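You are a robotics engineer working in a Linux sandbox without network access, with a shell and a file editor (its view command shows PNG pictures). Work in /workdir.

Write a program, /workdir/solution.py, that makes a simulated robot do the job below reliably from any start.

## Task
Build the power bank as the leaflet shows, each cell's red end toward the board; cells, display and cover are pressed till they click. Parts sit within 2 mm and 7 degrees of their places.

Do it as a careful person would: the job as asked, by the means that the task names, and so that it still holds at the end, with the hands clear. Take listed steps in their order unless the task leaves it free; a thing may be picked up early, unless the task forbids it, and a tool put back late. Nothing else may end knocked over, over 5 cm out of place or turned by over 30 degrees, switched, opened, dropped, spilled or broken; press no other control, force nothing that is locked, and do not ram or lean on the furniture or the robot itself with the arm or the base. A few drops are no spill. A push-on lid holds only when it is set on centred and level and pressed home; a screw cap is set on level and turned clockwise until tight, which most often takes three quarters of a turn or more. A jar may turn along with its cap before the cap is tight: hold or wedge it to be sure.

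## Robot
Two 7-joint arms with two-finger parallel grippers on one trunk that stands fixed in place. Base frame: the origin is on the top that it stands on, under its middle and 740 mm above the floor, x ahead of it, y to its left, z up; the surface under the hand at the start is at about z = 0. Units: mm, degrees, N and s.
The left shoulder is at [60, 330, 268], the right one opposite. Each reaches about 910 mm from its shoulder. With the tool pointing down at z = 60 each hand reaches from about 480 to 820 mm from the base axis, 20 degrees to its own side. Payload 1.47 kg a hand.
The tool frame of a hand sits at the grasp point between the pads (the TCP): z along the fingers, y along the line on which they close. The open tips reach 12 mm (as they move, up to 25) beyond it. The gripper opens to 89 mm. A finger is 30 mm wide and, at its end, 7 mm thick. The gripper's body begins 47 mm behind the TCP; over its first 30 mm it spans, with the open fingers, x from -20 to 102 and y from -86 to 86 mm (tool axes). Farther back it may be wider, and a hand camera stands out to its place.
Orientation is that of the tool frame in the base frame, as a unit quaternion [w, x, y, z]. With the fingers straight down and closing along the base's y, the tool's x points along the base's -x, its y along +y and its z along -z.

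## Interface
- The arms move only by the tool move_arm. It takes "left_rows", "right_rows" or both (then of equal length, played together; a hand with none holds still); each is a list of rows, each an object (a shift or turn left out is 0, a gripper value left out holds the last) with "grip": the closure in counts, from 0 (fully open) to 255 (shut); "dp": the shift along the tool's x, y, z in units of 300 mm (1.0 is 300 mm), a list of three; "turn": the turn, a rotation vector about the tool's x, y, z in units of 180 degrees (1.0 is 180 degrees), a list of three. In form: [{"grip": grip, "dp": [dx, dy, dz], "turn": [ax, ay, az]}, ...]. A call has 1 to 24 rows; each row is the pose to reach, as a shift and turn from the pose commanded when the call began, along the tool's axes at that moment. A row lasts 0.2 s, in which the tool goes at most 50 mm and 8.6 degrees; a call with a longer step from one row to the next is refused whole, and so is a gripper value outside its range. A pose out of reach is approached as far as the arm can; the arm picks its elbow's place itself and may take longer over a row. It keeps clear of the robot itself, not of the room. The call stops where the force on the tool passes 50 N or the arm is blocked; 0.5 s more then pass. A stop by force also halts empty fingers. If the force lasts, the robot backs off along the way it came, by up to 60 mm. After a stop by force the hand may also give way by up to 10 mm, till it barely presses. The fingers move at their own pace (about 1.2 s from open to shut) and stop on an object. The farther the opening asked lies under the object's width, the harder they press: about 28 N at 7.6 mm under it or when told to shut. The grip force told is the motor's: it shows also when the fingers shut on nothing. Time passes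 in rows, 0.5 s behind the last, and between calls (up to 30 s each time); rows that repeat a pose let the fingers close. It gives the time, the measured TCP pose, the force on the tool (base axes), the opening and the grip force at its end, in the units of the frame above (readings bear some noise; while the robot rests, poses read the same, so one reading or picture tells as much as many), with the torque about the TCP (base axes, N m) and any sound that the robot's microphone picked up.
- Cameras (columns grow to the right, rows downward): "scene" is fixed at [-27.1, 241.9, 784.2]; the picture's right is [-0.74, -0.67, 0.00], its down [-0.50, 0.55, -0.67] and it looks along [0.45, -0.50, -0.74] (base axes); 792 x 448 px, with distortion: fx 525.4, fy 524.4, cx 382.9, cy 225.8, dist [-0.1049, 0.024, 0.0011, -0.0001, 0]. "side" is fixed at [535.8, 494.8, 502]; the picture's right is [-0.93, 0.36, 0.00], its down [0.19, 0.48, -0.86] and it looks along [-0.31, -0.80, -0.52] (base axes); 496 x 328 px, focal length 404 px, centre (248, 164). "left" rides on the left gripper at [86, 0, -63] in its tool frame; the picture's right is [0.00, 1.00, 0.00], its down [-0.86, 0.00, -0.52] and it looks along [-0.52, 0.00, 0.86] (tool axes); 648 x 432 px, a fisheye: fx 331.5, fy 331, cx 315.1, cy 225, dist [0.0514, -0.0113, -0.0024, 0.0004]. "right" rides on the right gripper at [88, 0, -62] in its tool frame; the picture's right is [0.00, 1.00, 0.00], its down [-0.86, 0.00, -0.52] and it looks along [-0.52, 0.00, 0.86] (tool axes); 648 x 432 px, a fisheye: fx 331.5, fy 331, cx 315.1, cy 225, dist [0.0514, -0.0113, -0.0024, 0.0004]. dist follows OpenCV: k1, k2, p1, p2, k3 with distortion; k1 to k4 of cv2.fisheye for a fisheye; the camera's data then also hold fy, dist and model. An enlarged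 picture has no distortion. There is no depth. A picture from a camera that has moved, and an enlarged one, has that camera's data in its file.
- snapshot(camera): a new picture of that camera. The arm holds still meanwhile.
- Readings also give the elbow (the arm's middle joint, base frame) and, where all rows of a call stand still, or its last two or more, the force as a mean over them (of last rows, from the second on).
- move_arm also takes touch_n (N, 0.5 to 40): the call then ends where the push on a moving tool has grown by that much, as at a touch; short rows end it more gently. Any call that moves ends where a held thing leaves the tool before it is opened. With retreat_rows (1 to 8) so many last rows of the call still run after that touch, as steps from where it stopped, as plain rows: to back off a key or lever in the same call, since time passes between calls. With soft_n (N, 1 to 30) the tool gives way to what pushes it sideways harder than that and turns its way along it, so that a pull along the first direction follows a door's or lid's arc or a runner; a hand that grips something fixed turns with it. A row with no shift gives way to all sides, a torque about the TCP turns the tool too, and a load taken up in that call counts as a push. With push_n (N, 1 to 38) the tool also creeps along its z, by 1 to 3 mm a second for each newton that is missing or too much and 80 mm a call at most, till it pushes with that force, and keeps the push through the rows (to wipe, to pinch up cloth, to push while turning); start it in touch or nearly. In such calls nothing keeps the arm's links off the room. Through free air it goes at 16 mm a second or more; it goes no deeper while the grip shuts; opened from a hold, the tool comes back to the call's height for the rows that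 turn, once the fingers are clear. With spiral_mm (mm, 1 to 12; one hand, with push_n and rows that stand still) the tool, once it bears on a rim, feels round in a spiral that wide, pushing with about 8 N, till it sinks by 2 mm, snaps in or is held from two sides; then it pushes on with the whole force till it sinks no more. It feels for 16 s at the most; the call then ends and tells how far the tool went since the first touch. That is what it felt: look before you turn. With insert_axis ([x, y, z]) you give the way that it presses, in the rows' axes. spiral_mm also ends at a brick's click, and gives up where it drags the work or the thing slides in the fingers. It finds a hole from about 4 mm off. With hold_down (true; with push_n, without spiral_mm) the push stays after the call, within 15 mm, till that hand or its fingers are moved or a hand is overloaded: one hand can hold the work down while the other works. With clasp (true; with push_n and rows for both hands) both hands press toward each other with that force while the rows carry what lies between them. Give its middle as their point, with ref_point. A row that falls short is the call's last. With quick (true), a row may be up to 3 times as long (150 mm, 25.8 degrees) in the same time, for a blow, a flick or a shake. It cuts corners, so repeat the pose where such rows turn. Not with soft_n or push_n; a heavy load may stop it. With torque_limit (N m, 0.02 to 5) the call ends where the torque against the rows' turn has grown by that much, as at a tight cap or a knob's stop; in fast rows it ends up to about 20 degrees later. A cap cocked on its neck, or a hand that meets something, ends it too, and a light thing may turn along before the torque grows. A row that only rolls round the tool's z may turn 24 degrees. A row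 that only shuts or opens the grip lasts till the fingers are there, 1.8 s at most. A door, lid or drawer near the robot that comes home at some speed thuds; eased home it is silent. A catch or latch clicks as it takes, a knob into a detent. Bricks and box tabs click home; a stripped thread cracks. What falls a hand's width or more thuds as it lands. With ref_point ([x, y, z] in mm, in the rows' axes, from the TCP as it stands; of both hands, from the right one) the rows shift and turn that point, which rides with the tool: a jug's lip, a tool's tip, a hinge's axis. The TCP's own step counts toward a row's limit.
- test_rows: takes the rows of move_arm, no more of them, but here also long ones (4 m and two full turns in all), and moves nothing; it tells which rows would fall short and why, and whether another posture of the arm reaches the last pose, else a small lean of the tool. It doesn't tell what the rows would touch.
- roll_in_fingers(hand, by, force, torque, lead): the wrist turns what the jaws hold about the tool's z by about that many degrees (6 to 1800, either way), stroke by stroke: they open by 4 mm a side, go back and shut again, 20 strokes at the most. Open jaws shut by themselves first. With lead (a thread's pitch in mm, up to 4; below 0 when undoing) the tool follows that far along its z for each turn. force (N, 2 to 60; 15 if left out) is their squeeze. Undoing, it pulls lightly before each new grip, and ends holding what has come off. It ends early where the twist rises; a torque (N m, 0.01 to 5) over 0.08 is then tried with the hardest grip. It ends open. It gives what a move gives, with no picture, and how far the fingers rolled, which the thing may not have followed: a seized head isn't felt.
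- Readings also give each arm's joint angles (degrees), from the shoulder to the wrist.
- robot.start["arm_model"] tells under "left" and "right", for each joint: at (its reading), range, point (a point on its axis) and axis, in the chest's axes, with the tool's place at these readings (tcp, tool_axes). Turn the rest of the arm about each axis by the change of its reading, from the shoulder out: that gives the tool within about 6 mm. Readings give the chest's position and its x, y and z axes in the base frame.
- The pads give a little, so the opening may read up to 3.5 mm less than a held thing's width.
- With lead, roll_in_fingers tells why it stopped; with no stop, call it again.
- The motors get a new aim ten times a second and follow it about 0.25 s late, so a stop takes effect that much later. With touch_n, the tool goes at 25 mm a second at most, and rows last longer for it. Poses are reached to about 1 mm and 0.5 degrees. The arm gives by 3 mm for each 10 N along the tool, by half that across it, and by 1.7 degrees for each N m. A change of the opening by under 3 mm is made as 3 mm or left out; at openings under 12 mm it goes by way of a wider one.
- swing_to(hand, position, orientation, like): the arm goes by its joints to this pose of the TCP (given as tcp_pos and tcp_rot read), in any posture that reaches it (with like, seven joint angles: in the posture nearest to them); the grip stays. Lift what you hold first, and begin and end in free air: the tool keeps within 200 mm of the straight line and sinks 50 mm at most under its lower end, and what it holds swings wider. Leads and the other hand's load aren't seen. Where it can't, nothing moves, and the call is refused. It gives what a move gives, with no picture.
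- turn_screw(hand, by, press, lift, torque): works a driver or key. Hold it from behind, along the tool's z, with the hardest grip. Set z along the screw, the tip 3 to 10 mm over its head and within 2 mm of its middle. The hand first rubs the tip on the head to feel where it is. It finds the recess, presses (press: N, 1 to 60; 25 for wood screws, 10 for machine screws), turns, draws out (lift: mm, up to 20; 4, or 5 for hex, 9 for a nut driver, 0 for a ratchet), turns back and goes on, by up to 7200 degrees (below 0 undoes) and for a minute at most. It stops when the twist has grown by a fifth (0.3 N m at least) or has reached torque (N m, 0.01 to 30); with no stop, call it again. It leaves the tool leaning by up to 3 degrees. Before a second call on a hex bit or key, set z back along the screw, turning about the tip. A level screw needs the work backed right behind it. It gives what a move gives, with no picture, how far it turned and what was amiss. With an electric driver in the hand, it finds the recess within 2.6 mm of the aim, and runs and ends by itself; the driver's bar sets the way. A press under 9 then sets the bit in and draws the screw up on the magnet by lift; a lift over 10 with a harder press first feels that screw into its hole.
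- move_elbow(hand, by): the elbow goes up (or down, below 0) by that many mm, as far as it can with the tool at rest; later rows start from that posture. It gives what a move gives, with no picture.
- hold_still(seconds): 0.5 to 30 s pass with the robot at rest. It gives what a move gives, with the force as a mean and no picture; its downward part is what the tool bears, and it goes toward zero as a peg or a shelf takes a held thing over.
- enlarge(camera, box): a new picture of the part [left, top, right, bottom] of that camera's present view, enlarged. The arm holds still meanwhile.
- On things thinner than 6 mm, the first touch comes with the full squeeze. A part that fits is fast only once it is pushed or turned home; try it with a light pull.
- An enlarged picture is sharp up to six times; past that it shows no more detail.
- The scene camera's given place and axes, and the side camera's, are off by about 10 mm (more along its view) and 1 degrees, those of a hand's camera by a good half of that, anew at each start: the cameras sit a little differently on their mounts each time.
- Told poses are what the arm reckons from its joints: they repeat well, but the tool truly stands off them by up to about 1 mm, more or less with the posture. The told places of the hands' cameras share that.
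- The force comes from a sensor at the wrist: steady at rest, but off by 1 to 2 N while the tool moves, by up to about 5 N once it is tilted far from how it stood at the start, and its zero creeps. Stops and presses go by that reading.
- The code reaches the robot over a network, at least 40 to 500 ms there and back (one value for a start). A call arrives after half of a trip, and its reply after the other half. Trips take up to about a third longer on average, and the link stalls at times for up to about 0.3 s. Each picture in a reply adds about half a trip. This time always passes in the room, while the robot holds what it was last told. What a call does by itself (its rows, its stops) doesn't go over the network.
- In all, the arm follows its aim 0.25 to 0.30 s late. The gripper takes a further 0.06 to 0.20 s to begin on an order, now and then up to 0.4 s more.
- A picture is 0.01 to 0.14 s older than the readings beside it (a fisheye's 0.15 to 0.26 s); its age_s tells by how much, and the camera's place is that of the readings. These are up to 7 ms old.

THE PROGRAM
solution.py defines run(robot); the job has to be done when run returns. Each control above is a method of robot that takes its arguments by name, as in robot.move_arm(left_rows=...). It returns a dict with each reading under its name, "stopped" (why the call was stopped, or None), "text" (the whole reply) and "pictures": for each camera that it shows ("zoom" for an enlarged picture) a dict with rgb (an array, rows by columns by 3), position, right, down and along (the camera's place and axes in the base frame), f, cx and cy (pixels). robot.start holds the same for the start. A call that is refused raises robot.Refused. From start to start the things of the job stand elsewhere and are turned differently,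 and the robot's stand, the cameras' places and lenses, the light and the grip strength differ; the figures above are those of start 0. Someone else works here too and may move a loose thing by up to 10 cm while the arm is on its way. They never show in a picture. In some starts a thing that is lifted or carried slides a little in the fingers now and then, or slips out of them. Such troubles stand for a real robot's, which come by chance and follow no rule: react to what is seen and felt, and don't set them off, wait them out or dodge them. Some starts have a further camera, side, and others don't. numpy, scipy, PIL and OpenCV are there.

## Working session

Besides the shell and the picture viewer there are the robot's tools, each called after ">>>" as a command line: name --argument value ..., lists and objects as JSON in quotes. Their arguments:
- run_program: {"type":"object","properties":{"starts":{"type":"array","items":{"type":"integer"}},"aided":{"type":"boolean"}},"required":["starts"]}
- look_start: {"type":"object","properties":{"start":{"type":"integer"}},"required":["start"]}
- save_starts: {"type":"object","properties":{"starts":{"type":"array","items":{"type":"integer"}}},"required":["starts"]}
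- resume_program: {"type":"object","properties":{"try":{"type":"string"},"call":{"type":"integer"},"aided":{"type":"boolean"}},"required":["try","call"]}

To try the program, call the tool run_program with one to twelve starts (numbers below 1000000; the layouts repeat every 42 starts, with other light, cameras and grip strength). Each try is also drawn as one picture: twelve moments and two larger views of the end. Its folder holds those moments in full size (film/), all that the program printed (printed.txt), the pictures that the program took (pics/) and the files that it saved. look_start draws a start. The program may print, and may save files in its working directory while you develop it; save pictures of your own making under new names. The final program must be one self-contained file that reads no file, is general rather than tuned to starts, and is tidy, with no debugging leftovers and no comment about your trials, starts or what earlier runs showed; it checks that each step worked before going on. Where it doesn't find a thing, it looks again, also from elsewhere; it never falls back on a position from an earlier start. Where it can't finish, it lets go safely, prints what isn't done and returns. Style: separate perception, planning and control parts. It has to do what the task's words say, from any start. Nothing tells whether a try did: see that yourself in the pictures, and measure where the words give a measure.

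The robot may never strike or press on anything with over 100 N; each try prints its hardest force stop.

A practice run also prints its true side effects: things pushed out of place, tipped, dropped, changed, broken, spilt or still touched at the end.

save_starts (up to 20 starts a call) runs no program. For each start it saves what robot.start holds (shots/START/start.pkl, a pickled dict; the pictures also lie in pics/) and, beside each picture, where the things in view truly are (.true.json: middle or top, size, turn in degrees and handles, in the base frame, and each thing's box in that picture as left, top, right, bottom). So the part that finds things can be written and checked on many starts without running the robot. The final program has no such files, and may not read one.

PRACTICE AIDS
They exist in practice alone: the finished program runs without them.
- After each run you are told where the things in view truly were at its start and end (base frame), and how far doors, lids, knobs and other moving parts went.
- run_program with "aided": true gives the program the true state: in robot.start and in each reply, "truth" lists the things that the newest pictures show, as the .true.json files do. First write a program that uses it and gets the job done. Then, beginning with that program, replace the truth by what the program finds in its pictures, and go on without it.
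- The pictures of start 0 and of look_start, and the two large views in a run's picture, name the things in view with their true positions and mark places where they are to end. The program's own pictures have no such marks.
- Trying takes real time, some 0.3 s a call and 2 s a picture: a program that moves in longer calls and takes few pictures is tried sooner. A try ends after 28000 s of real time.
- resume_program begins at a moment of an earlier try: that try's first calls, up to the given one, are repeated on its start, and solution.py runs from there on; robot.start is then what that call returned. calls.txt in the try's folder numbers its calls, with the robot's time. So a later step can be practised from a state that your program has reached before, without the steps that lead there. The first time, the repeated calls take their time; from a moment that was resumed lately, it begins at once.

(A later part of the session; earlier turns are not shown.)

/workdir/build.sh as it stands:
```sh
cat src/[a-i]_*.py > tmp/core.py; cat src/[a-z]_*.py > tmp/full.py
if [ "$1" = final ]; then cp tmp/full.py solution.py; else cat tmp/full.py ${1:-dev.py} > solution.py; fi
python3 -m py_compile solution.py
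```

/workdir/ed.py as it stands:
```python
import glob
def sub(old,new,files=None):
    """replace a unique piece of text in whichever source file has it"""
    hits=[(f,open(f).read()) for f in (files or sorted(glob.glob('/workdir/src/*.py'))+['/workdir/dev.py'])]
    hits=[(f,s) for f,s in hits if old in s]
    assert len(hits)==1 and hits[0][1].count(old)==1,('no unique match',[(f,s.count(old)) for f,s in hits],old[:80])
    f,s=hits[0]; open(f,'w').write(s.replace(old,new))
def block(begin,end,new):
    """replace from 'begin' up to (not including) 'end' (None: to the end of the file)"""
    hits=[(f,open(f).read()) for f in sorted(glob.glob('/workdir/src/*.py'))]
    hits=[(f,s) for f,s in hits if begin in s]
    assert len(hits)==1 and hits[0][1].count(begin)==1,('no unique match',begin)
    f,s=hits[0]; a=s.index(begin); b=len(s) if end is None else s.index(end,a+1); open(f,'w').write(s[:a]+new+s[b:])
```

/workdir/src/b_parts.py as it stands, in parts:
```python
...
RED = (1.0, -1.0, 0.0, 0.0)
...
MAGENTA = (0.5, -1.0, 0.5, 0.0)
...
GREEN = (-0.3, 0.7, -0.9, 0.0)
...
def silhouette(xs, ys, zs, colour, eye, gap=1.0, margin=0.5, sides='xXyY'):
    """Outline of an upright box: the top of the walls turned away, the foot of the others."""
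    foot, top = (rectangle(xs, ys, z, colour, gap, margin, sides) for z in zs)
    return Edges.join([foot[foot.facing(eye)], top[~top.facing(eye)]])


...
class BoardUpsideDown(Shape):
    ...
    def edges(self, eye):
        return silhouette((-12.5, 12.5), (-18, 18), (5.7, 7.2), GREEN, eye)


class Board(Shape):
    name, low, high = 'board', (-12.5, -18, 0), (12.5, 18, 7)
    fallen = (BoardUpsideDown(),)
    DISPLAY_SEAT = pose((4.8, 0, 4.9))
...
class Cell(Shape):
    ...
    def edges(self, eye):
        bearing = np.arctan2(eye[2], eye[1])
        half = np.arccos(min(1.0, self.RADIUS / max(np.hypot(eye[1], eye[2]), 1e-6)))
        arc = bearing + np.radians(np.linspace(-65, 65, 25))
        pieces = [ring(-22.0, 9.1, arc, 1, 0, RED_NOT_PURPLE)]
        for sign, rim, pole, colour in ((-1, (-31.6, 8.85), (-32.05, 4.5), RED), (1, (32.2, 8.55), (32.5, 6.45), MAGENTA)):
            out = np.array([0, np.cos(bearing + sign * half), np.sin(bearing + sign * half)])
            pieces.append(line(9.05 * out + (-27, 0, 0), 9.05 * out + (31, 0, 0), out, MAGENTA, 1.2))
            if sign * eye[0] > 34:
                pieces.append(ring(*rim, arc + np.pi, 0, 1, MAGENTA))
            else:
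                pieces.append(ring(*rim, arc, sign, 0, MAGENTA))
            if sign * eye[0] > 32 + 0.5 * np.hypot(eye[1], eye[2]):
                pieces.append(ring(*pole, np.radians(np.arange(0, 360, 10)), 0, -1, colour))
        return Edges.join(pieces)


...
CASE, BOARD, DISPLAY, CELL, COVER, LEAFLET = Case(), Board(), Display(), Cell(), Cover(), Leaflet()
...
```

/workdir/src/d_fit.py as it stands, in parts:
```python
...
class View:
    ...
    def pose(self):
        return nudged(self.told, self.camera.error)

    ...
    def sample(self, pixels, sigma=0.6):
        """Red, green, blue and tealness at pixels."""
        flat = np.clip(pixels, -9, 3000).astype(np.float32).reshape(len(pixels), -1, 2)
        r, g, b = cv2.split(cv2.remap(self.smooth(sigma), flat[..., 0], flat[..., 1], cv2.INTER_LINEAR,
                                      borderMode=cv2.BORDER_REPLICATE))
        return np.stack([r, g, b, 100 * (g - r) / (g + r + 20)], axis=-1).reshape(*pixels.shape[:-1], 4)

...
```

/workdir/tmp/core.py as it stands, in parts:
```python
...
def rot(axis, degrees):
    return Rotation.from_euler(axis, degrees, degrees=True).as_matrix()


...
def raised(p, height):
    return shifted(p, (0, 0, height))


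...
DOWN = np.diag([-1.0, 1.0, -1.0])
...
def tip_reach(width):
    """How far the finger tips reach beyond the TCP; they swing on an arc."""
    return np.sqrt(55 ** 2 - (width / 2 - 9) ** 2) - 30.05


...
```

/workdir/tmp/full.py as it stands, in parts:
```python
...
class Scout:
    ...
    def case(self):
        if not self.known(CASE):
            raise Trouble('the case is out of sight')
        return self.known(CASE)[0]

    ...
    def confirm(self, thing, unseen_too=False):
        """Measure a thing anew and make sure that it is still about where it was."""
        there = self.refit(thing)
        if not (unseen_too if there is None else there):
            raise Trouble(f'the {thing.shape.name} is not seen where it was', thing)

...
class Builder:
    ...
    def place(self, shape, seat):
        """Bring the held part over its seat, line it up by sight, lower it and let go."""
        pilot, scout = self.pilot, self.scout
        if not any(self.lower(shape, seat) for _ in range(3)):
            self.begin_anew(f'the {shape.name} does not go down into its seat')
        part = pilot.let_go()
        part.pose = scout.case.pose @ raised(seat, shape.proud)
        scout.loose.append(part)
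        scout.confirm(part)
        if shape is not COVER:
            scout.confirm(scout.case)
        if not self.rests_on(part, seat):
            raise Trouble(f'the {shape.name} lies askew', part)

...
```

```bash
cd /workdir && cat > tmp/e54.py <<'EOF'
from ed import *
sub('''        return silhouette((-12.5, 12.5), (-18, 18), (5.7, 7.2), GREEN, eye)
''', '''        return silhouette((-12.5, 12.5), (-18, 18), (5.7, 7.2), GREEN, eye)

    def has_colours(self, sample, eye):
        r, g, b = sample(self.patches[0][1])[:, :3].T
        return np.sum(g > 1.2 * np.maximum(r, b)) > 9
''')
sub('''        part.pose = scout.case.pose @ raised(seat, shape.proud)
        scout.loose.append(part)
        scout.confirm(part)
        if shape is not COVER:
            scout.confirm(scout.case)
''', '''        scout.loose.append(part)
        if shape is not COVER:
            scout.confirm(scout.case)
        part.pose = scout.case.pose @ raised(seat, shape.proud)
        scout.confirm(part)
''')
sub('''        for sign, rim, pole, colour in ((-1, (-31.6, 8.85), (-32.05, 4.5), RED), (1, (32.2, 8.55), (32.5, 6.45), MAGENTA)):
''', '''        for sign, rim, pole, colour in ((-1, (-31.6, 8.85), (-32.05, 4.5), RED),
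                                        (1, (32.2, 8.55), (32.5, 6.45), MAGENTA)):
''')
EOF
PYTHONPATH=. python3 tmp/e54.py && sh build.sh && awk 'length>120 {print FILENAME": "FNR": "$0}' src/*.py; cat src/f_arm.py src/g_plan.py
```

```text
src/h_grips.py: 153:     tools = [top @ pose(rotation=rot('z', turn) @ rot('y', pitch) @ DOWN) @ pose((15 * np.sign(pitch), 0, -tip_reach(0)))


# ======================================================================== planning

class Arm:
    """Kinematics of one arm. Joint angles come in batches, one posture a row."""

    def __init__(self, start, side):
        model = start['arm_model'][side]
        chest = pose(start['chest position'], np.array(start['chest axes']).T)
        points, axes = apply(chest, model['point']), unit(model['axis']) @ chest[:3, :3].T
        tool = chest @ pose(model['tcp'], Rotation.from_matrix(np.array(model['tool_axes']).T).as_matrix())
        self.limits = np.array(model['range'], float)
        self._set_chain(points, axes, tool)
        links = self.links(-np.array([model['at']], float))[0]
        self._set_chain(np.array([apply(link, p) for link, p in zip(links, points)]),
                        np.array([link[:3, :3] @ a for link, a in zip(links, axes)]), links[6] @ tool)
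        self.shoulder = self.points[0]
        self.signs = np.sign(self.axes[:, 1] + self.axes[:, 2])

    def _set_chain(self, points, axes, tool):
        self.points, self.axes, self.tool = points, axes, tool
        self._twists = np.zeros((7, 4, 4))
        for twist, p, (x, y, z) in zip(self._twists, points, axes):
            twist[:3, :3] = (0, -z, y), (z, 0, -x), (-y, x, 0)
            twist[:3, 3] = -twist[:3, :3] @ p
        self._squares = self._twists @ self._twists

    def links(self, angles):
        """How each link has moved from where it is when all joints read zero."""
        a = np.radians(angles)[..., None, None]
        result = np.eye(4) + np.sin(a) * self._twists + (1 - np.cos(a)) * self._squares
        for joint in range(1, 7):
            result[:, joint] = result[:, joint - 1] @ result[:, joint]
        return result

    def tools(self, angles):
        return self.links(angles)[:, 6] @ self.tool

    def step(self, angles, targets, damping=1e-4):
        """One least joint step toward the tool poses, as the arm takes it; and the gaps before it."""
        links = self.links(angles)
        tools = links[:, 6] @ self.tool
        axes = np.einsum('njab,jb->nja', links[..., :3, :3], self.axes)
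        points = np.einsum('njab,jb->nja', links[..., :3, :3], self.points) + links[..., :3, 3]
        slopes = np.concatenate([np.cross(axes, tools[:, None, :3, 3] - points) / 300, axes], axis=2)
        turns = Rotation.from_matrix(targets[:, :3, :3] @ tools[:, :3, :3].transpose(0, 2, 1)).as_rotvec()
        gaps = np.c_[(targets[:, :3, 3] - tools[:, :3, 3]) / 300, turns]
        normal = slopes.transpose(0, 2, 1) @ slopes + damping * np.eye(6)
        change = np.degrees(slopes @ np.linalg.solve(normal, gaps[..., None]))[..., 0]
        change *= 30 / np.maximum(np.abs(change).max(axis=1, keepdims=True), 30)
        return angles + change, 300 * np.linalg.norm(gaps, axis=1)

    def solve(self, seeds, targets, rounds=25):
        """Postures near the seeds that reach the tool poses, and which of them do."""
        angles = np.array(seeds, float)
        targets = np.broadcast_to(targets, (len(angles), 4, 4))
        for _ in range(rounds):
            angles, gaps = self.step(angles, targets, 2e-3)
            angles[:, ::2] = wrap(angles[:, ::2])
        return angles, gaps < 0.5

    def room_to_limits(self, angles):
        return np.minimum(angles - self.limits[:, 0], self.limits[:, 1] - angles).min(axis=-1)

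    def follow(self, angles, paths, slack=0.0):
        """The postures along paths of tool poses (path, step, 4, 4), and which paths the arm can keep to."""
        postures, kept = np.empty((*paths.shape[:2], 7)), np.ones(len(paths), bool)
        angles = np.broadcast_to(angles, (len(paths), 7))
        for index in range(paths.shape[1]):
            after, gaps = self.step(self.step(angles, paths[:, index])[0], paths[:, index])
            kept &= (gaps < 7 + slack) & (np.abs(after - angles).max(axis=1) < 22 + slack)
            postures[:, index] = angles = after
        return postures, kept


def spheres_along(a, b, radius, count):
    return np.c_[np.linspace(a, b, count), np.full(count, radius)]


# Spheres round the links, by link, from the shoulder with all joints at zero.
LINK_SPHERES = {0: spheres_along((0, 0, -250), (0, 0, 0), 54, 7),
                1: np.r_[spheres_along((0, 65, 0), (0, 65, 130), 52, 4), [(0, 0, 170, 50)]],
                2: spheres_along((10, 0, 220), (52, 0, 293), 52, 2),
                3: np.r_[spheres_along((52, -70, 293), (0, -65, 370), 52, 2), [(-25, -20, 430, 52)]],
                4: [(-25, 0, 500, 46), (-25, -35, 570, 44), (-25, -35, 635, 42)],
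                5: [(-25, 0, 635, 42), (-63, 0, 645, 46), (-101, 0, 635, 46), (-101, 0, 690, 42)]}
DOWN = np.diag([-1.0, 1.0, -1.0])
OPEN = 89.0
CARRY = 22.0    # how far over its place a part is lifted or brought


def tip_reach(width):
    """How far the finger tips reach beyond the TCP; they swing on an arc."""
    return np.sqrt(55 ** 2 - (width / 2 - 9) ** 2) - 30.05


def hand_spheres(width):
    """Points on the fingers and spheres round the rest of the hand, in the tool frame."""
    half, tip = width / 2, tip_reach(width)
    one_side = [(x, half + y, tip + z, 0) for x in np.linspace(-15, 15, 5) for y, z in ((0, 0), (7, 0))]
    one_side += [(x, half + 13, tip + z, 0) for x in (-15, 0, 15) for z in (-11, -30)]
    one_side += [(0, half + 17, tip - 48, 17), (0, 39 + 0.37 * width, -36 - 0.33 * width, 18),
                 (0, 24, -72, 33), (0, 10, -115, 39), (95, 11, -66, 15)]
    middle = [(0, 0, -172, 55), (-40, 0, -94, 26), (-40, 0, -112, 26), (94, 0, -83, 24), (62, 0, -105, 20)]
    return np.r_[one_side, np.multiply(one_side, (1, -1, 1, 1)), middle]


def course_of(tool):
    """A tool pose as position, heading and lean (about the base's x and y), which blend well."""
    axis = np.cross((0, 0, -1), tool[:3, 2])
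    lean = unit(axis) * np.degrees(np.arctan2(np.linalg.norm(axis), -tool[2, 2]))
    return np.r_[tool[:3, 3], yaw_of(rotvec(-lean) @ tool[:3, :3] @ DOWN), lean[:2]]


def poses_of(courses):
    courses = np.atleast_2d(courses)
    result = np.tile(np.eye(4), (len(courses), 1, 1))
    result[:, :3, :3] = rotvec(courses[:, [4, 5, 3]] * (1, 1, 0)) @ rotvec(courses[:, [3]] * (0, 0, 1)) @ DOWN
    result[:, :3, 3] = courses[:, :3]
    return result


def path_through(courses, stride=30.0, turn=7.0):
    """Tool poses, one a row, from the first course through the others."""
    steps = [courses[0]]
    for a, b in zip(courses[:-1], courses[1:]):
        count = max(np.linalg.norm((b - a)[:3]) / stride, np.linalg.norm((b - a)[3:]) / turn)
        steps.extend(np.linspace(a, b, int(np.ceil(count - 1e-3)) + 1)[1:])
    return poses_of(np.array(steps))


def courses_through(*tools):
    """The courses of tool poses, each reached from the last by the shorter turn."""
    courses = np.array([course_of(tool) for tool in tools])
    courses[:, 3] = np.unwrap(courses[:, 3], period=360)
    return courses


def straight_path(start, goal, stride=30.0):
    return path_through(courses_through(start, goal), stride)


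@dataclass(eq=False)
class Load:
    """What moves with the tool: the fingers' opening and perhaps a part, placed in the tool frame."""
    width: float
    shape: Shape = None
    place: np.ndarray = None

    def spheres(self):
        points = np.zeros((0, 3)) if self.shape is None else apply(self.place, self.shape.outline())
        return np.r_[hand_spheres(self.width), np.c_[points, np.zeros(len(points))]]


class Room:
    """The bench with its walls, the robot's own stand, the resting arm and the leaflet."""
    SIDE_WALL = -500.0

    def __init__(self, own_base, other_base):
        self.own_base, self.other_base = own_base[:2], other_base[:2]
        self.leaflet = None

    def gap(self, points):
        """Distance of points from all that stands fast, but for the table top and the arm in use."""
        x, y, z = np.moveaxis(points, -1, 0)
        gaps = [y - self.SIDE_WALL - 3,
                np.maximum(np.hypot(x, y) - 62, z - 80),
                box_distance(points, np.eye(4), (-92, -36, 72), (92, 36, 122)),
                segment_distance(points, (0, 0, 110), (-170, 0, 820)) - 28,
                np.linalg.norm(points[..., :2] - self.other_base, axis=-1) - 125,
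                np.maximum(self.other_base[1] - 45 - y, 320 - z)]
        if self.leaflet is None:
            return np.min([*gaps, np.maximum(415 - x, 415 - x + (z - 10) * 0.73) * 0.8, 575 - x], axis=0)
        back_wall = self.leaflet.pose[0, 3] + Leaflet.high[1] - 45 * (z > 240)
        return np.min([*gaps, self.leaflet.gap(points) - 4, back_wall - x], axis=0)

    def base_gap(self, points):
        """Distance of points from the flange of the arm in use."""
        return np.maximum(np.linalg.norm(points[..., :2] - self.own_base, axis=-1) - 68, points[..., 2] - 18)

    def guard_gap(self, points):
        """Distance of points from the room that the arm keeps free round its own foot."""
        return segment_distance(points - np.r_[self.own_base, 0], (16.5, 0, 57), (16.5, 0, 81)) - 71


@dataclass
class Move:
    """One move of a plan: through free air, or straight."""
    goal: np.ndarray
    load: Load
    things: tuple = ()
    free: bool = False


@dataclass
class Beginning:
    """The posture from which a plan begins, and whether the arm has to swing into it first."""
    angles: np.ndarray
    tool: np.ndarray
    swing: bool = False


class Planner:
    """Finds ways on which the arm, the hand and what it holds stay clear of everything."""
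    HUB = np.array([335.0, -50.0, 100.0])
    VIAS = ((330, -150), (360, -280), (270, -120), (420, -400), (450, -220))
    SWIVELS = (15, -20, 50, -55, 85)
    JOINT_MARGINS = (7, 7, 7, 4, 7, 7, 8)

    def __init__(self, arm, room):
        self.arm, self.room = arm, room
        self.owners = np.array([link for link, group in LINK_SPHERES.items() for _ in group])
        spheres = np.concatenate(list(LINK_SPHERES.values()))
        self.centres, self.radii = spheres[:, :3] + arm.shoulder, spheres[:, 3]
        # At the hub the arm can change its posture while the hand stays nearly in place.
        hub = poses_of(np.r_[self.HUB, 180 + self.bearing(self.HUB), 0, 0])
        self.hub = hub[0]
        self.hub_postures = [arm.solve(self.seeds(hub, swivel), hub)[0][0] for swivel in self.SWIVELS]

    def bearing(self, points):
        away = np.asarray(points)[..., :2] - self.arm.shoulder[:2]
        return np.degrees(np.arctan2(away[..., 1], away[..., 0]))

    # ---- clearances; each is a margin that must not fall below zero

    def hand_margins(self, tools, load, things):
        """Margins of the hand's spheres at tool poses (..., 4, 4), and their places."""
        spheres = load.spheres()
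        points = spheres[:, :3] @ np.swapaxes(tools[..., :3, :3], -1, -2) + tools[..., None, :3, 3]
        gaps = np.minimum(self.room.gap(points), self.room.base_gap(points))
        hand = np.arange(len(spheres)) < len(hand_spheres(load.width))
        gaps = np.where(hand, np.minimum(gaps, self.room.guard_gap(points)), gaps)
        low = hand & (points[..., 2] - spheres[:, 3] < 60)
        if low.any():
            near = points[low]
            gaps[low] = np.min([gaps[low], near[:, 2] - 1.2, *(thing.gap(near) - 0.8 for thing in things)], axis=0)
        return gaps - spheres[:, 3] + 8 * ~hand, points

    def margins(self, postures, load, things, slack=0.0):
        """Margins of the hand, the links and the joints in postures (n, 7); the hand gets little of the slack."""
        links = self.arm.links(postures)
        hand, points = self.hand_margins(links[:, 6] @ self.arm.tool, load, things)
        moved = links[:, self.owners]
        centres = np.einsum('nsab,sb->nsa', moved[..., :3, :3], self.centres) + moved[..., :3, 3]
        walls = (self.room.gap(centres) - self.radii - np.where(self.owners <= 3, 22, 8))[:, self.owners > 0]
        inner, outer = self.owners <= 1, self.owners >= 4
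        ends = np.concatenate([points, centres[:, outer]], axis=1)
        sizes = np.r_[load.spheres()[:, 3] + 12, self.radii[outer] + np.where(self.owners[outer] == 4, 28, 12)]
        own = np.min([np.linalg.norm(ends - centre[:, None], axis=-1) - radius for centre, radius
                      in zip(centres[:, inner].swapaxes(0, 1), self.radii[inner])], axis=0) - sizes
        joints = np.minimum(postures - self.arm.limits[:, 0], self.arm.limits[:, 1] - postures) - self.JOINT_MARGINS
        # With the upper arm upright and the elbow bent sideways, the arm's choice can't be foreseen.
        singular = np.hypot(postures[:, [1]], np.abs(postures[:, [2]]) - 90) - 16
        return np.concatenate([hand + slack / 4, *(part + slack for part in (walls, own, joints, singular))], axis=1)

    def first_clear(self, angles, paths, load, things=(), slack=0.0):
        """The first of the paths that is clear and the posture at its end, or None.

        A margin that is short already at the start must not grow shorter."""
        length = max(map(len, paths))
        padded = np.array([path[np.minimum(np.arange(length), len(path) - 1)] for path in paths])
        postures, kept = self.arm.follow(angles, padded, slack)
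        kept &= self.arm.room_to_limits(postures).min(axis=1) > 0
        for path, along in zip(itertools.compress(paths, kept), postures[kept]):
            margins = self.margins(along[:len(path)], load, things, slack)
            if np.all(margins >= np.minimum(margins[0], 0) - 0.5):
                return path, along[-1]
        return None

    # ---- ways through free air

    def lifted(self, tool, load, height):
        spheres = load.spheres()
        lowest = np.min(apply(tool, spheres[:, :3])[:, 2] - spheres[:, 3])
        return course_of(raised(tool, max(0.0, height - lowest)))

    def way(self, angles, start, goal, load, things, slack=0.0):
        """A clear path to the goal: up, across (straight or by the middle of the bench), down."""
        height = max([32.0, *(thing.top + 9 for thing in things)])
        begin, end = course_of(start), course_of(goal)
        a, b = self.lifted(start, load, height), self.lifted(goal, load, height)
        # Where the arm has no room to rise straight up, it rises away from its foot or toward the hub.
        asides = (0, 0), 45 * unit(a[:2] - self.arm.shoulder[:2]), 45 * unit(self.HUB[:2] - a[:2])
        rise = self.first_clear(angles, [path_through([begin, a + np.r_[aside, 0, 0, 0, 0]]) for aside in asides],
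                                load, things, slack)
        if rise is None:
            return None
        a[:2] = rise[0][-1, :2, 3]
        short = wrap(b[3] - a[3])
        direct, detours = [], [[] for _ in self.VIAS]
        for turn in (short, short - np.copysign(360, short)):
            b[3] = end[3] = a[3] + turn
            direct.append([begin, a, b.copy(), end.copy()])
            for paths, via in zip(detours, self.VIAS):
                for turned, leaned in itertools.product(((0.5, 0.5), (0, 1), (1, 1), (0, 0)), (0, 1)):
                    middle = [np.r_[via, max(a[2], b[2]), a[3] + share * turn, leaned * near[4:]]
                              for share, near in zip(turned, (a, b))]
                    paths.append([begin, a, *middle, b.copy(), end.copy()])
        for group in (direct, *detours):
            paths = [self.kept_high(path_through(courses), load, height, start, goal) for courses in group]
            found = self.first_clear(angles, paths, load, things, slack)
            if found:
                return found
        return None

    @staticmethod
    def kept_high(path, load, height, start, goal):
        """The path raised wherever a turn of the hand would dip its load, but for over its two ends."""
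        spheres = load.spheres()
        lowest = np.min(path[:, 2, :3] @ spheres[:, :3].T + path[:, 2, 3:] - spheres[:, 3], axis=1)
        away = np.min([np.abs(path - end)[:, :2].max(axis=(1, 2)) for end in (start, goal)], axis=0) > 1e-3
        path[:, 2, 3] += away * np.maximum(height - lowest, 0)
        return path

    def path_for(self, angles, start, move, slack=0.0):
        if move.free:
            return self.way(angles, start, move.goal, move.load, move.things, slack)
        return self.first_clear(angles, [straight_path(start, move.goal, 12.0)], move.load, move.things, slack)

    def rehearse(self, angles, start, moves, slack=0.0):
        """The posture after these moves, made one after the other; None if the arm can't make them."""
        for move in moves:
            found = self.path_for(angles, start, move, slack)
            if found is None:
                return None
            angles, start = found[1], move.goal
        return angles

    # ---- postures

    def seeds(self, tools, swivel):
        """Rough postures for tool poses, with the elbow swung round by so much."""
        bearing = self.bearing(tools[:, :3, 3])
        heading = np.degrees(np.arctan2(-tools[:, 1, 0], -tools[:, 0, 0]))
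        angles = np.tile([0.0, 0, swivel, 130, 0, 50, 0], (len(tools), 1))
        angles[:, 0], angles[:, 6] = bearing - swivel, wrap(180 + bearing - heading)
        return angles * self.arm.signs

    def reachable(self, tools, load):
        """For each tool pose and swivel: whether a clear posture reaches it."""
        result = np.zeros((len(tools), len(self.SWIVELS)), bool)
        for index, swivel in enumerate(self.SWIVELS):
            angles, reached = self.arm.solve(self.seeds(tools, swivel), tools)
            result[:, index] = reached & (self.margins(angles, load, ()).min(axis=1) >= 0)
        return result

    def way_out(self, here, move, slack):
        """A posture with the elbow swung round and the tool a little higher, from which a move can be made."""
        tool = raised(here.tool, 30)
        seeds = here.angles + np.outer((30, -30, 55, -55), (-1, 0, 1, 0, 0, 0, 0)) * self.arm.signs
        for angles in itertools.compress(*self.arm.solve(seeds, tool)):
            margins = self.margins(np.linspace(here.angles, angles, 15), move.load, move.things, slack)
            if (20 < np.abs(angles - here.angles).max() < 90 and np.all(margins >= np.minimum(margins[0], 0) - 0.5)
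                    and self.path_for(angles, tool, move)):
                return Beginning(angles, tool, True)
        return None

    def beginnings(self, here, swivels):
        """Where a plan may begin: as the arm stands, or at the hub in one of the given swivels."""
        return [here, *(Beginning(angles, self.hub, True) for angles in itertools.compress(self.hub_postures, swivels))]

    def first_possible(self, here, choices):
        """The beginning and the index of the first list of moves that can be made, else None."""
        swivels = [self.reachable(moves[-1].goal[None], moves[-1].load)[0] for moves in choices]
        for stay in (True, False):
            for index, moves in enumerate(choices):
                for begin in self.beginnings(here, swivels[index]) if swivels[index].any() else ():
                    if begin.swing != stay and self.rehearse(begin.angles, begin.tool, moves) is not None:
                        return begin, index
        return None
```

```bash
cd /workdir && cat > tmp/e55.py <<'EOF'
from ed import *
sub('''    tools = [top @ pose(rotation=rot('z', turn) @ rot('y', pitch) @ DOWN) @ pose((15 * np.sign(pitch), 0, -tip_reach(0)))
             for turn in range(0, 360, 30) for pitch in {lean, -lean}]
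''', '''    tools = [top @ pose(rotation=rot('z', turn) @ rot('y', tilt) @ DOWN) @ pose((15 * np.sign(tilt), 0, -tip_reach(0)))
             for turn in range(0, 360, 30) for tilt in {lean, -lean}]
''')
EOF
PYTHONPATH=. python3 tmp/e55.py && sh build.sh && awk 'length>120 {print FILENAME": "FNR": "$0}' src/*.py
cat > chk.py <<'EOF'
"""usage: chk.py  < pasted 'truly, at the end' lines : not used"""
EOF
rm chk.py
```

```text
(no output)
```

>>> run_program --starts '[0,19,20,24,25,27,28,29]'

```text
start 0: the program ran to its end; ended at 573 s after 401 calls; force stops 0; side effects: none; picture: runs/035_start0/film.png
truly, at the start (base frame, mm): power bank case middle [273.0, -187.0, 10.0], turned 33.0 degrees; charger board middle [332.0, 69.0, 14.0], turned -74.0 degrees; purple cell middle [475.0, -428.0, 9.0], turned -163.0 degrees; purple cell middle [198.0, -352.0, 9.0], turned 13.0 degrees; purple cell middle [362.0, -451.0, 9.0], turned -157.0 degrees; purple cell middle [506.0, -304.0, 9.0], turned -94.0 degrees; charge display middle [404.0, 89.0, 14.0], turned -74.0 degrees; power bank cover middle [407.0, -145.0, 10.0], turned -95.0 degrees; cell mat middle [399.0, -323.0, 4.0], turned -90.0 degrees; black work mat middle [358.0, -141.0, 2.0], turned -95.0 degrees; small parts mat middle [365.0, 78.0, 5.0], turned -74.0 degrees; power bank leaflet middle [631.0, -164.0, 133.0], turned -89.0 degrees; scrap tray middle [399.0, 213.0, 11.0], turned -90.0 degrees
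truly, at the end (base frame, mm): power bank case middle [275.0, -187.0, 9.0], turned 34.0 degrees; charger board middle [216.0, -227.0, 14.0], turned 34.0 degrees; purple cell middle [323.0, -168.0, 14.0], turned 34.0 degrees; purple cell middle [264.0, -208.0, 14.0], turned 34.0 degrees; purple cell middle [311.0, -150.0, 14.0], turned 35.0 degrees; purple cell middle [252.0, -189.0, 14.0], turned 33.0 degrees; charge display middle [220.0, -224.0, 19.0], turned 34.0 degrees; power bank cover middle [275.0, -187.0, 20.0], turned 34.0 degrees; black work mat middle [358.0, -140.0, 2.0], turned -95.0 degrees; small parts mat middle [365.0, 78.0, 5.0], turned -74.0 degrees; power bank leaflet middle [631.0, -164.0, 133.0], turned -89.0 degrees; scrap tray middle [399.0, 213.0, 11.0], turned -90.0 degrees; cell mat middle [399.0, -323.0, 4.0], turned -90.0 degrees; phone cover middle [369.0, 398.0, 29.0], turned -90.0 degrees; blue battery middle [429.0, 590.0, 14.0], turned -90.0 degrees; green parts mat middle [389.0, 590.0, 5.0], turned -90.0 degrees
board: the board lies askew
board: the board is not seen where it was
cell: the cell slipped out of the fingers
cell: the cell lies askew
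cell: the cell does not sit in the fingers as it should
The power bank is built.
calls 401 pictures 106 cpu 63

start 19: the program ran to its end; ended at 455 s after 338 calls; force stops 0; side effects: none; picture: runs/035_start19/film.png
truly, at the start (base frame, mm): power bank case middle [269.0, -127.0, 10.0], turned -88.0 degrees; charger board middle [359.0, 72.0, 14.0], turned -92.0 degrees; purple cell middle [513.0, -358.0, 9.0], turned 96.0 degrees; purple cell middle [247.0, -387.0, 9.0], turned -41.0 degrees; purple cell middle [200.0, -282.0, 9.0], turned -106.0 degrees; purple cell middle [224.0, -159.0, 12.0], turned 91.0 degrees; charge display middle [433.0, 70.0, 14.0], turned -92.0 degrees; power bank cover middle [389.0, -114.0, 10.0], turned 92.0 degrees; power bank leaflet middle [647.0, -137.0, 133.0], turned -92.0 degrees; small parts mat middle [393.0, 71.0, 5.0], turned -92.0 degrees; black work mat middle [311.0, -125.0, 2.0], turned -88.0 degrees; cell mat middle [399.0, -323.0, 4.0], turned -90.0 degrees; scrap tray middle [399.0, 213.0, 11.0], turned -90.0 degrees
truly, at the end (base frame, mm): power bank case middle [270.0, -125.0, 9.0], turned -88.0 degrees; charger board middle [268.0, -54.0, 14.0], turned -88.0 degrees; purple cell middle [283.0, -175.0, 14.0], turned -88.0 degrees; purple cell middle [261.0, -176.0, 14.0], turned -88.0 degrees; purple cell middle [281.0, -104.0, 14.0], turned -88.0 degrees; purple cell middle [259.0, -105.0, 14.0], turned -88.0 degrees; charge display middle [268.0, -58.0, 19.0], turned -88.0 degrees; power bank cover middle [270.0, -125.0, 20.0], turned -88.0 degrees; black work mat middle [311.0, -124.0, 2.0], turned -88.0 degrees; small parts mat middle [393.0, 71.0, 5.0], turned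 -92.0 degrees; scrap tray middle [399.0, 213.0, 11.0], turned -90.0 degrees; power bank leaflet middle [647.0, -137.0, 133.0], turned -92.0 degrees; cell mat middle [399.0, -323.0, 4.0], turned -90.0 degrees; phone cover middle [369.0, 398.0, 29.0], turned -90.0 degrees; green parts mat middle [389.0, 590.0, 5.0], turned -90.0 degrees; orange phone leaflet middle [633.0, 398.0, 133.0], turned -90.0 degrees
cell: the cell slipped out of the fingers
cell: the cell slipped out of the fingers
cell: the cell slipped out of the fingers
The power bank is built.
calls 338 pictures 88 cpu 46

start 20: the program ran to its end; ended at 359 s after 276 calls; force stops 0; side effects: none; picture: runs/035_start20/film.png
truly, at the start (base frame, mm): power bank case middle [297.0, -104.0, 9.0], turned 176.0 degrees; charger board middle [274.0, 34.0, 14.0], turned -85.0 degrees; purple cell middle [286.0, -339.0, 11.0], turned 29.0 degrees; purple cell middle [210.0, -275.0, 9.0], turned 157.0 degrees; purple cell middle [318.0, -200.0, 12.0], turned -73.0 degrees; purple cell middle [501.0, -204.0, 9.0], turned 91.0 degrees; charge display middle [348.0, 40.0, 14.0], turned -85.0 degrees; power bank cover middle [448.0, -142.0, 10.0], turned -95.0 degrees; power bank leaflet middle [638.0, -121.0, 133.0], turned -89.0 degrees; black work mat middle [398.0, -137.0, 2.0], turned -95.0 degrees; cell mat middle [395.0, -320.0, 4.0], turned -92.0 degrees; small parts mat middle [308.0, 37.0, 5.0], turned -85.0 degrees; scrap tray middle [399.0, 213.0, 11.0], turned -90.0 degrees
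truly, at the end (base frame, mm): power bank case middle [299.0, -103.0, 9.0], turned 176.0 degrees; charger board middle [370.0, -108.0, 15.0], turned 176.0 degrees; purple cell middle [250.0, -88.0, 12.0], turned 177.0 degrees; purple cell middle [319.0, -115.0, 14.0], turned 175.0 degrees; purple cell middle [320.0, -93.0, 14.0], turned 176.0 degrees; purple cell middle [248.0, -110.0, 12.0], turned 176.0 degrees; charge display middle [365.0, -107.0, 21.0], turned 176.0 degrees; power bank cover middle [299.0, -103.0, 19.0], turned 176.0 degrees; small parts mat middle [308.0, 37.0, 5.0], turned -85.0 degrees; black work mat middle [399.0, -137.0, 2.0], turned -95.0 degrees; power bank leaflet middle [638.0, -121.0, 133.0], turned -89.0 degrees; scrap tray middle [399.0, 213.0, 11.0], turned -90.0 degrees; cell mat middle [395.0, -320.0, 4.0], turned -92.0 degrees; phone cover middle [369.0, 398.0, 29.0], turned -90.0 degrees; blue battery middle [429.0, 590.0, 14.0], turned -90.0 degrees; green parts mat middle [389.0, 590.0, 5.0], turned -90.0 degrees
The power bank is built.
calls 276 pictures 77 cpu 31

start 24: the program ran to its end; ended at 372 s after 277 calls; force stops 0; side effects: none; picture: runs/035_start24/film.png
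truly, at the start (base frame, mm): power bank case middle [314.0, -132.0, 10.0], turned -87.0 degrees; charger board middle [250.0, 62.0, 14.0], turned -85.0 degrees; purple cell middle [189.0, -62.0, 9.0], turned 129.0 degrees; purple cell middle [186.0, -306.0, 9.0], turned 41.0 degrees; purple cell middle [395.0, -412.0, 9.0], turned -92.0 degrees; purple cell middle [277.0, -280.0, 12.0], turned 174.0 degrees; charge display middle [324.0, 69.0, 14.0], turned -85.0 degrees; power bank cover middle [408.0, -107.0, 10.0], turned -87.0 degrees; power bank leaflet middle [599.0, -150.0, 133.0], turned -92.0 degrees; black work mat middle [356.0, -130.0, 2.0], turned -87.0 degrees; cell mat middle [349.0, -323.0, 4.0], turned -90.0 degrees; small parts mat middle [284.0, 65.0, 5.0], turned -85.0 degrees; scrap tray middle [349.0, 213.0, 11.0], turned -90.0 degrees
truly, at the end (base frame, mm): power bank case middle [316.0, -130.0, 9.0], turned -87.0 degrees; charger board middle [312.0, -59.0, 14.0], turned -87.0 degrees; purple cell middle [304.0, -110.0, 14.0], turned -86.0 degrees; purple cell middle [308.0, -181.0, 14.0], turned -87.0 degrees; purple cell middle [330.0, -180.0, 14.0], turned -87.0 degrees; purple cell middle [326.0, -109.0, 14.0], turned -86.0 degrees; charge display middle [312.0, -63.0, 19.0], turned -86.0 degrees; power bank cover middle [316.0, -130.0, 20.0], turned -87.0 degrees; black work mat middle [356.0, -129.0, 2.0], turned -87.0 degrees; small parts mat middle [284.0, 65.0, 5.0], turned -85.0 degrees; power bank leaflet middle [599.0, -150.0, 133.0], turned -92.0 degrees; scrap tray middle [349.0, 213.0, 11.0], turned -90.0 degrees; cell mat middle [349.0, -323.0, 4.0], turned -90.0 degrees; phone cover middle [319.0, 398.0, 29.0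], turned -90.0 degrees; orange phone leaflet middle [583.0, 398.0, 133.0], turned -90.0 degrees; green parts mat middle [339.0, 590.0, 5.0], turned -90.0 degrees
The power bank is built.
calls 277 pictures 73 cpu 29

start 25: the program ran to its end; ended at 410 s after 297 calls; force stops 0; side effects: none; picture: runs/035_start25/film.png
truly, at the start (base frame, mm): power bank case middle [277.0, -71.0, 9.0], turned 156.0 degrees; charger board middle [383.0, 77.0, 14.0], turned -82.0 degrees; purple cell middle [443.0, -436.0, 9.0], turned 15.0 degrees; purple cell middle [255.0, -421.0, 9.0], turned -107.0 degrees; purple cell middle [221.0, -184.0, 9.0], turned 74.0 degrees; purple cell middle [149.0, -179.0, 9.0], turned 93.0 degrees; charge display middle [457.0, 87.0, 14.0], turned -82.0 degrees; power bank cover middle [473.0, -112.0, 10.0], turned -73.0 degrees; cell mat middle [399.0, -323.0, 4.0], turned -90.0 degrees; power bank leaflet middle [643.0, -128.0, 133.0], turned -91.0 degrees; small parts mat middle [417.0, 81.0, 5.0], turned -82.0 degrees; black work mat middle [404.0, -138.0, 2.0], turned -90.0 degrees; scrap tray middle [399.0, 213.0, 11.0], turned -90.0 degrees; orange phone leaflet middle [633.0, 398.0, 133.0], turned -90.0 degrees
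truly, at the end (base frame, mm): power bank case middle [281.0, -68.0, 9.0], turned 156.0 degrees; charger board middle [346.0, -98.0, 14.0], turned 156.0 degrees; purple cell middle [230.0, -58.0, 12.0], turned 155.0 degrees; purple cell middle [240.0, -37.0, 12.0], turned 156.0 degrees; purple cell middle [304.0, -66.0, 14.0], turned 156.0 degrees; purple cell middle [295.0, -87.0, 14.0], turned 155.0 degrees; charge display middle [341.0, -96.0, 20.0], turned 155.0 degrees; power bank cover middle [280.0, -68.0, 19.0], turned 156.0 degrees; black work mat middle [404.0, -138.0, 2.0], turned -90.0 degrees; small parts mat middle [417.0, 81.0, 5.0], turned -82.0 degrees; power bank leaflet middle [643.0, -128.0, 133.0], turned -91.0 degrees; scrap tray middle [399.0, 213.0, 11.0], turned -90.0 degrees; cell mat middle [399.0, -323.0, 4.0], turned -90.0 degrees; phone cover middle [369.0, 398.0, 29.0], turned -90.0 degrees; blue battery middle [429.0, 590.0, 14.0], turned -90.0 degrees; green parts mat middle [389.0, 590.0, 5.0], turned -90.0 degrees
cell: stopped in row 5 (right hand): the arm was blocked (forearm on something outside); the commanded pose is now the measured one
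cell: stopped in row 6 (right hand): the arm was blocked (forearm on something outside); the commanded pose is now the measured one
The power bank is built.
calls 297 pictures 79 cpu 33

start 27: the program ran to its end; ended at 352 s after 266 calls; force stops 0; side effects: none; picture: runs/035_start27/film.png
truly, at the start (base frame, mm): power bank case middle [346.0, -135.0, 10.0], turned -92.0 degrees; charger board middle [314.0, 51.0, 14.0], turned -66.0 degrees; purple cell middle [412.0, -367.0, 12.0], turned 91.0 degrees; purple cell middle [240.0, -275.0, 9.0], turned -90.0 degrees; purple cell middle [245.0, -84.0, 9.0], turned 56.0 degrees; purple cell middle [460.0, -396.0, 11.0], turned 77.0 degrees; charge display middle [382.0, 81.0, 14.0], turned -66.0 degrees; power bank cover middle [438.0, -139.0, 10.0], turned -92.0 degrees; power bank leaflet middle [645.0, -81.0, 133.0], turned -92.0 degrees; cell mat middle [415.0, -341.0, 4.0], turned -88.0 degrees; small parts mat middle [345.0, 65.0, 5.0], turned -66.0 degrees; black work mat middle [388.0, -137.0, 2.0], turned -92.0 degrees; scrap tray middle [399.0, 213.0, 11.0], turned -90.0 degrees
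truly, at the end (base frame, mm): power bank case middle [347.0, -134.0, 9.0], turned -92.0 degrees; charger board middle [350.0, -63.0, 14.0], turned -92.0 degrees; purple cell middle [334.0, -184.0, 14.0], turned -93.0 degrees; purple cell middle [359.0, -114.0, 14.0], turned -92.0 degrees; purple cell middle [337.0, -113.0, 14.0], turned -92.0 degrees; purple cell middle [357.0, -184.0, 14.0], turned -93.0 degrees; charge display middle [350.0, -67.0, 19.0], turned -92.0 degrees; power bank cover middle [347.0, -134.0, 20.0], turned -92.0 degrees; black work mat middle [388.0, -136.0, 2.0], turned -92.0 degrees; small parts mat middle [345.0, 65.0, 5.0], turned -66.0 degrees; power bank leaflet middle [645.0, -81.0, 133.0], turned -92.0 degrees; scrap tray middle [399.0, 213.0, 11.0], turned -90.0 degrees; cell mat middle [415.0, -341.0, 4.0], turned -88.0 degrees; phone cover middle [369.0, 398.0, 29.0], turned -90.0 degrees; blue battery middle [429.0, 590.0, 14.0], turned -90.0 degrees; green parts mat middle [389.0, 590.0, 5.0], turned -90.0 degrees
The power bank is built.
calls 266 pictures 70 cpu 31

start 28: the program ran to its end; ended at 448 s after 271 calls; force stops 0; side effects: none; picture: runs/035_start28/film.png
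truly, at the start (base frame, mm): power bank case middle [336.0, -114.0, 10.0], turned -99.0 degrees; charger board middle [339.0, 86.0, 14.0], turned -115.0 degrees; purple cell middle [460.0, -443.0, 9.0], turned 162.0 degrees; purple cell middle [258.0, -101.0, 9.0], turned -96.0 degrees; purple cell middle [330.0, -428.0, 9.0], turned -43.0 degrees; purple cell middle [193.0, -190.0, 9.0], turned -81.0 degrees; charge display middle [406.0, 55.0, 14.0], turned -115.0 degrees; power bank cover middle [461.0, -121.0, 10.0], turned -69.0 degrees; power bank leaflet middle [636.0, -118.0, 133.0], turned -88.0 degrees; black work mat middle [404.0, -138.0, 2.0], turned -90.0 degrees; small parts mat middle [370.0, 72.0, 5.0], turned -115.0 degrees; cell mat middle [399.0, -323.0, 4.0], turned -90.0 degrees; scrap tray middle [399.0, 213.0, 11.0], turned -90.0 degrees
truly, at the end (base frame, mm): power bank case middle [338.0, -114.0, 9.0], turned -99.0 degrees; charger board middle [349.0, -43.0, 14.0], turned -99.0 degrees; purple cell middle [341.0, -165.0, 14.0], turned -99.0 degrees; purple cell middle [330.0, -91.0, 14.0], turned -99.0 degrees; purple cell middle [319.0, -161.0, 14.0], turned -100.0 degrees; purple cell middle [352.0, -95.0, 14.0], turned -99.0 degrees; charge display middle [348.0, -47.0, 19.0], turned -100.0 degrees; power bank cover middle [338.0, -114.0, 20.0], turned -100.0 degrees; black work mat middle [404.0, -138.0, 2.0], turned -90.0 degrees; small parts mat middle [370.0, 72.0, 5.0], turned -115.0 degrees; power bank leaflet middle [636.0, -118.0, 133.0], turned -88.0 degrees; scrap tray middle [399.0, 213.0, 11.0], turned -90.0 degrees; cell mat middle [399.0, -323.0, 4.0], turned -90.0 degrees; phone cover middle [369.0, 398.0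, 29.0], turned -90.0 degrees; green parts mat middle [389.0, 590.0, 5.0], turned -90.0 degrees; orange phone leaflet middle [633.0, 398.0, 133.0], turned -90.0 degrees
The power bank is built.
calls 271 pictures 72 cpu 38

start 29: the program ran to its end; ended at 561 s after 297 calls; force stops 0; side effects: none; picture: runs/035_start29/film.png
truly, at the start (base frame, mm): power bank case middle [203.0, -129.0, 7.0], turned -45.0 degrees; charger board middle [302.0, 72.0, 14.0], turned -109.0 degrees; purple cell middle [458.0, -266.0, 9.0], turned 174.0 degrees; purple cell middle [260.0, -319.0, 9.0], turned -18.0 degrees; purple cell middle [346.0, -428.0, 9.0], turned -46.0 degrees; purple cell middle [541.0, -401.0, 9.0], turned -134.0 degrees; charge display middle [371.0, 48.0, 14.0], turned -109.0 degrees; power bank cover middle [454.0, -138.0, 10.0], turned -90.0 degrees; cell mat middle [399.0, -323.0, 4.0], turned -90.0 degrees; black work mat middle [404.0, -138.0, 2.0], turned -90.0 degrees; small parts mat middle [334.0, 61.0, 5.0], turned -109.0 degrees; power bank leaflet middle [641.0, -107.0, 133.0], turned -87.0 degrees; scrap tray middle [399.0, 213.0, 11.0], turned -90.0 degrees
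truly, at the end (base frame, mm): power bank case middle [203.0, -129.0, 7.0], turned -45.0 degrees; charger board middle [302.0, 72.0, 14.0], turned -109.0 degrees; purple cell middle [458.0, -266.0, 9.0], turned 174.0 degrees; purple cell middle [260.0, -319.0, 9.0], turned -18.0 degrees; purple cell middle [346.0, -428.0, 9.0], turned -46.0 degrees; purple cell middle [541.0, -401.0, 9.0], turned -134.0 degrees; charge display middle [371.0, 48.0, 14.0], turned -109.0 degrees; power bank cover middle [454.0, -138.0, 10.0], turned -90.0 degrees; small parts mat middle [334.0, 61.0, 5.0], turned -109.0 degrees; black work mat middle [404.0, -138.0, 2.0], turned -90.0 degrees; scrap tray middle [399.0, 213.0, 11.0], turned -90.0 degrees; cell mat middle [399.0, -323.0, 4.0], turned -90.0 degrees; power bank leaflet middle [641.0, -107.0, 133.0], turned -87.0 degrees; phone cover middle [369.0, 398.0, 29.0], turned -90.0 degrees; blue battery middle [429.0, 590.0, 14.0], turned -90.0 degrees; green parts mat middle [389.0, 590.0, 5.0], turned -90.0 degrees
board: there is no clear way
board: there is no clear way
board: there is no clear way
board: there is no clear way
board: there is no clear way
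board: there is no clear way
board: there is no clear way
board: there is no clear way
board: there is no clear way
board: there is no clear way
board: there is no clear way
board: there is no clear way
board: there is no clear way
board: there is no clear way
board: there is no clear way
Not built in: board, display, cell, cell, cell, cell, cover
calls 297 pictures 60 cpu 36
```

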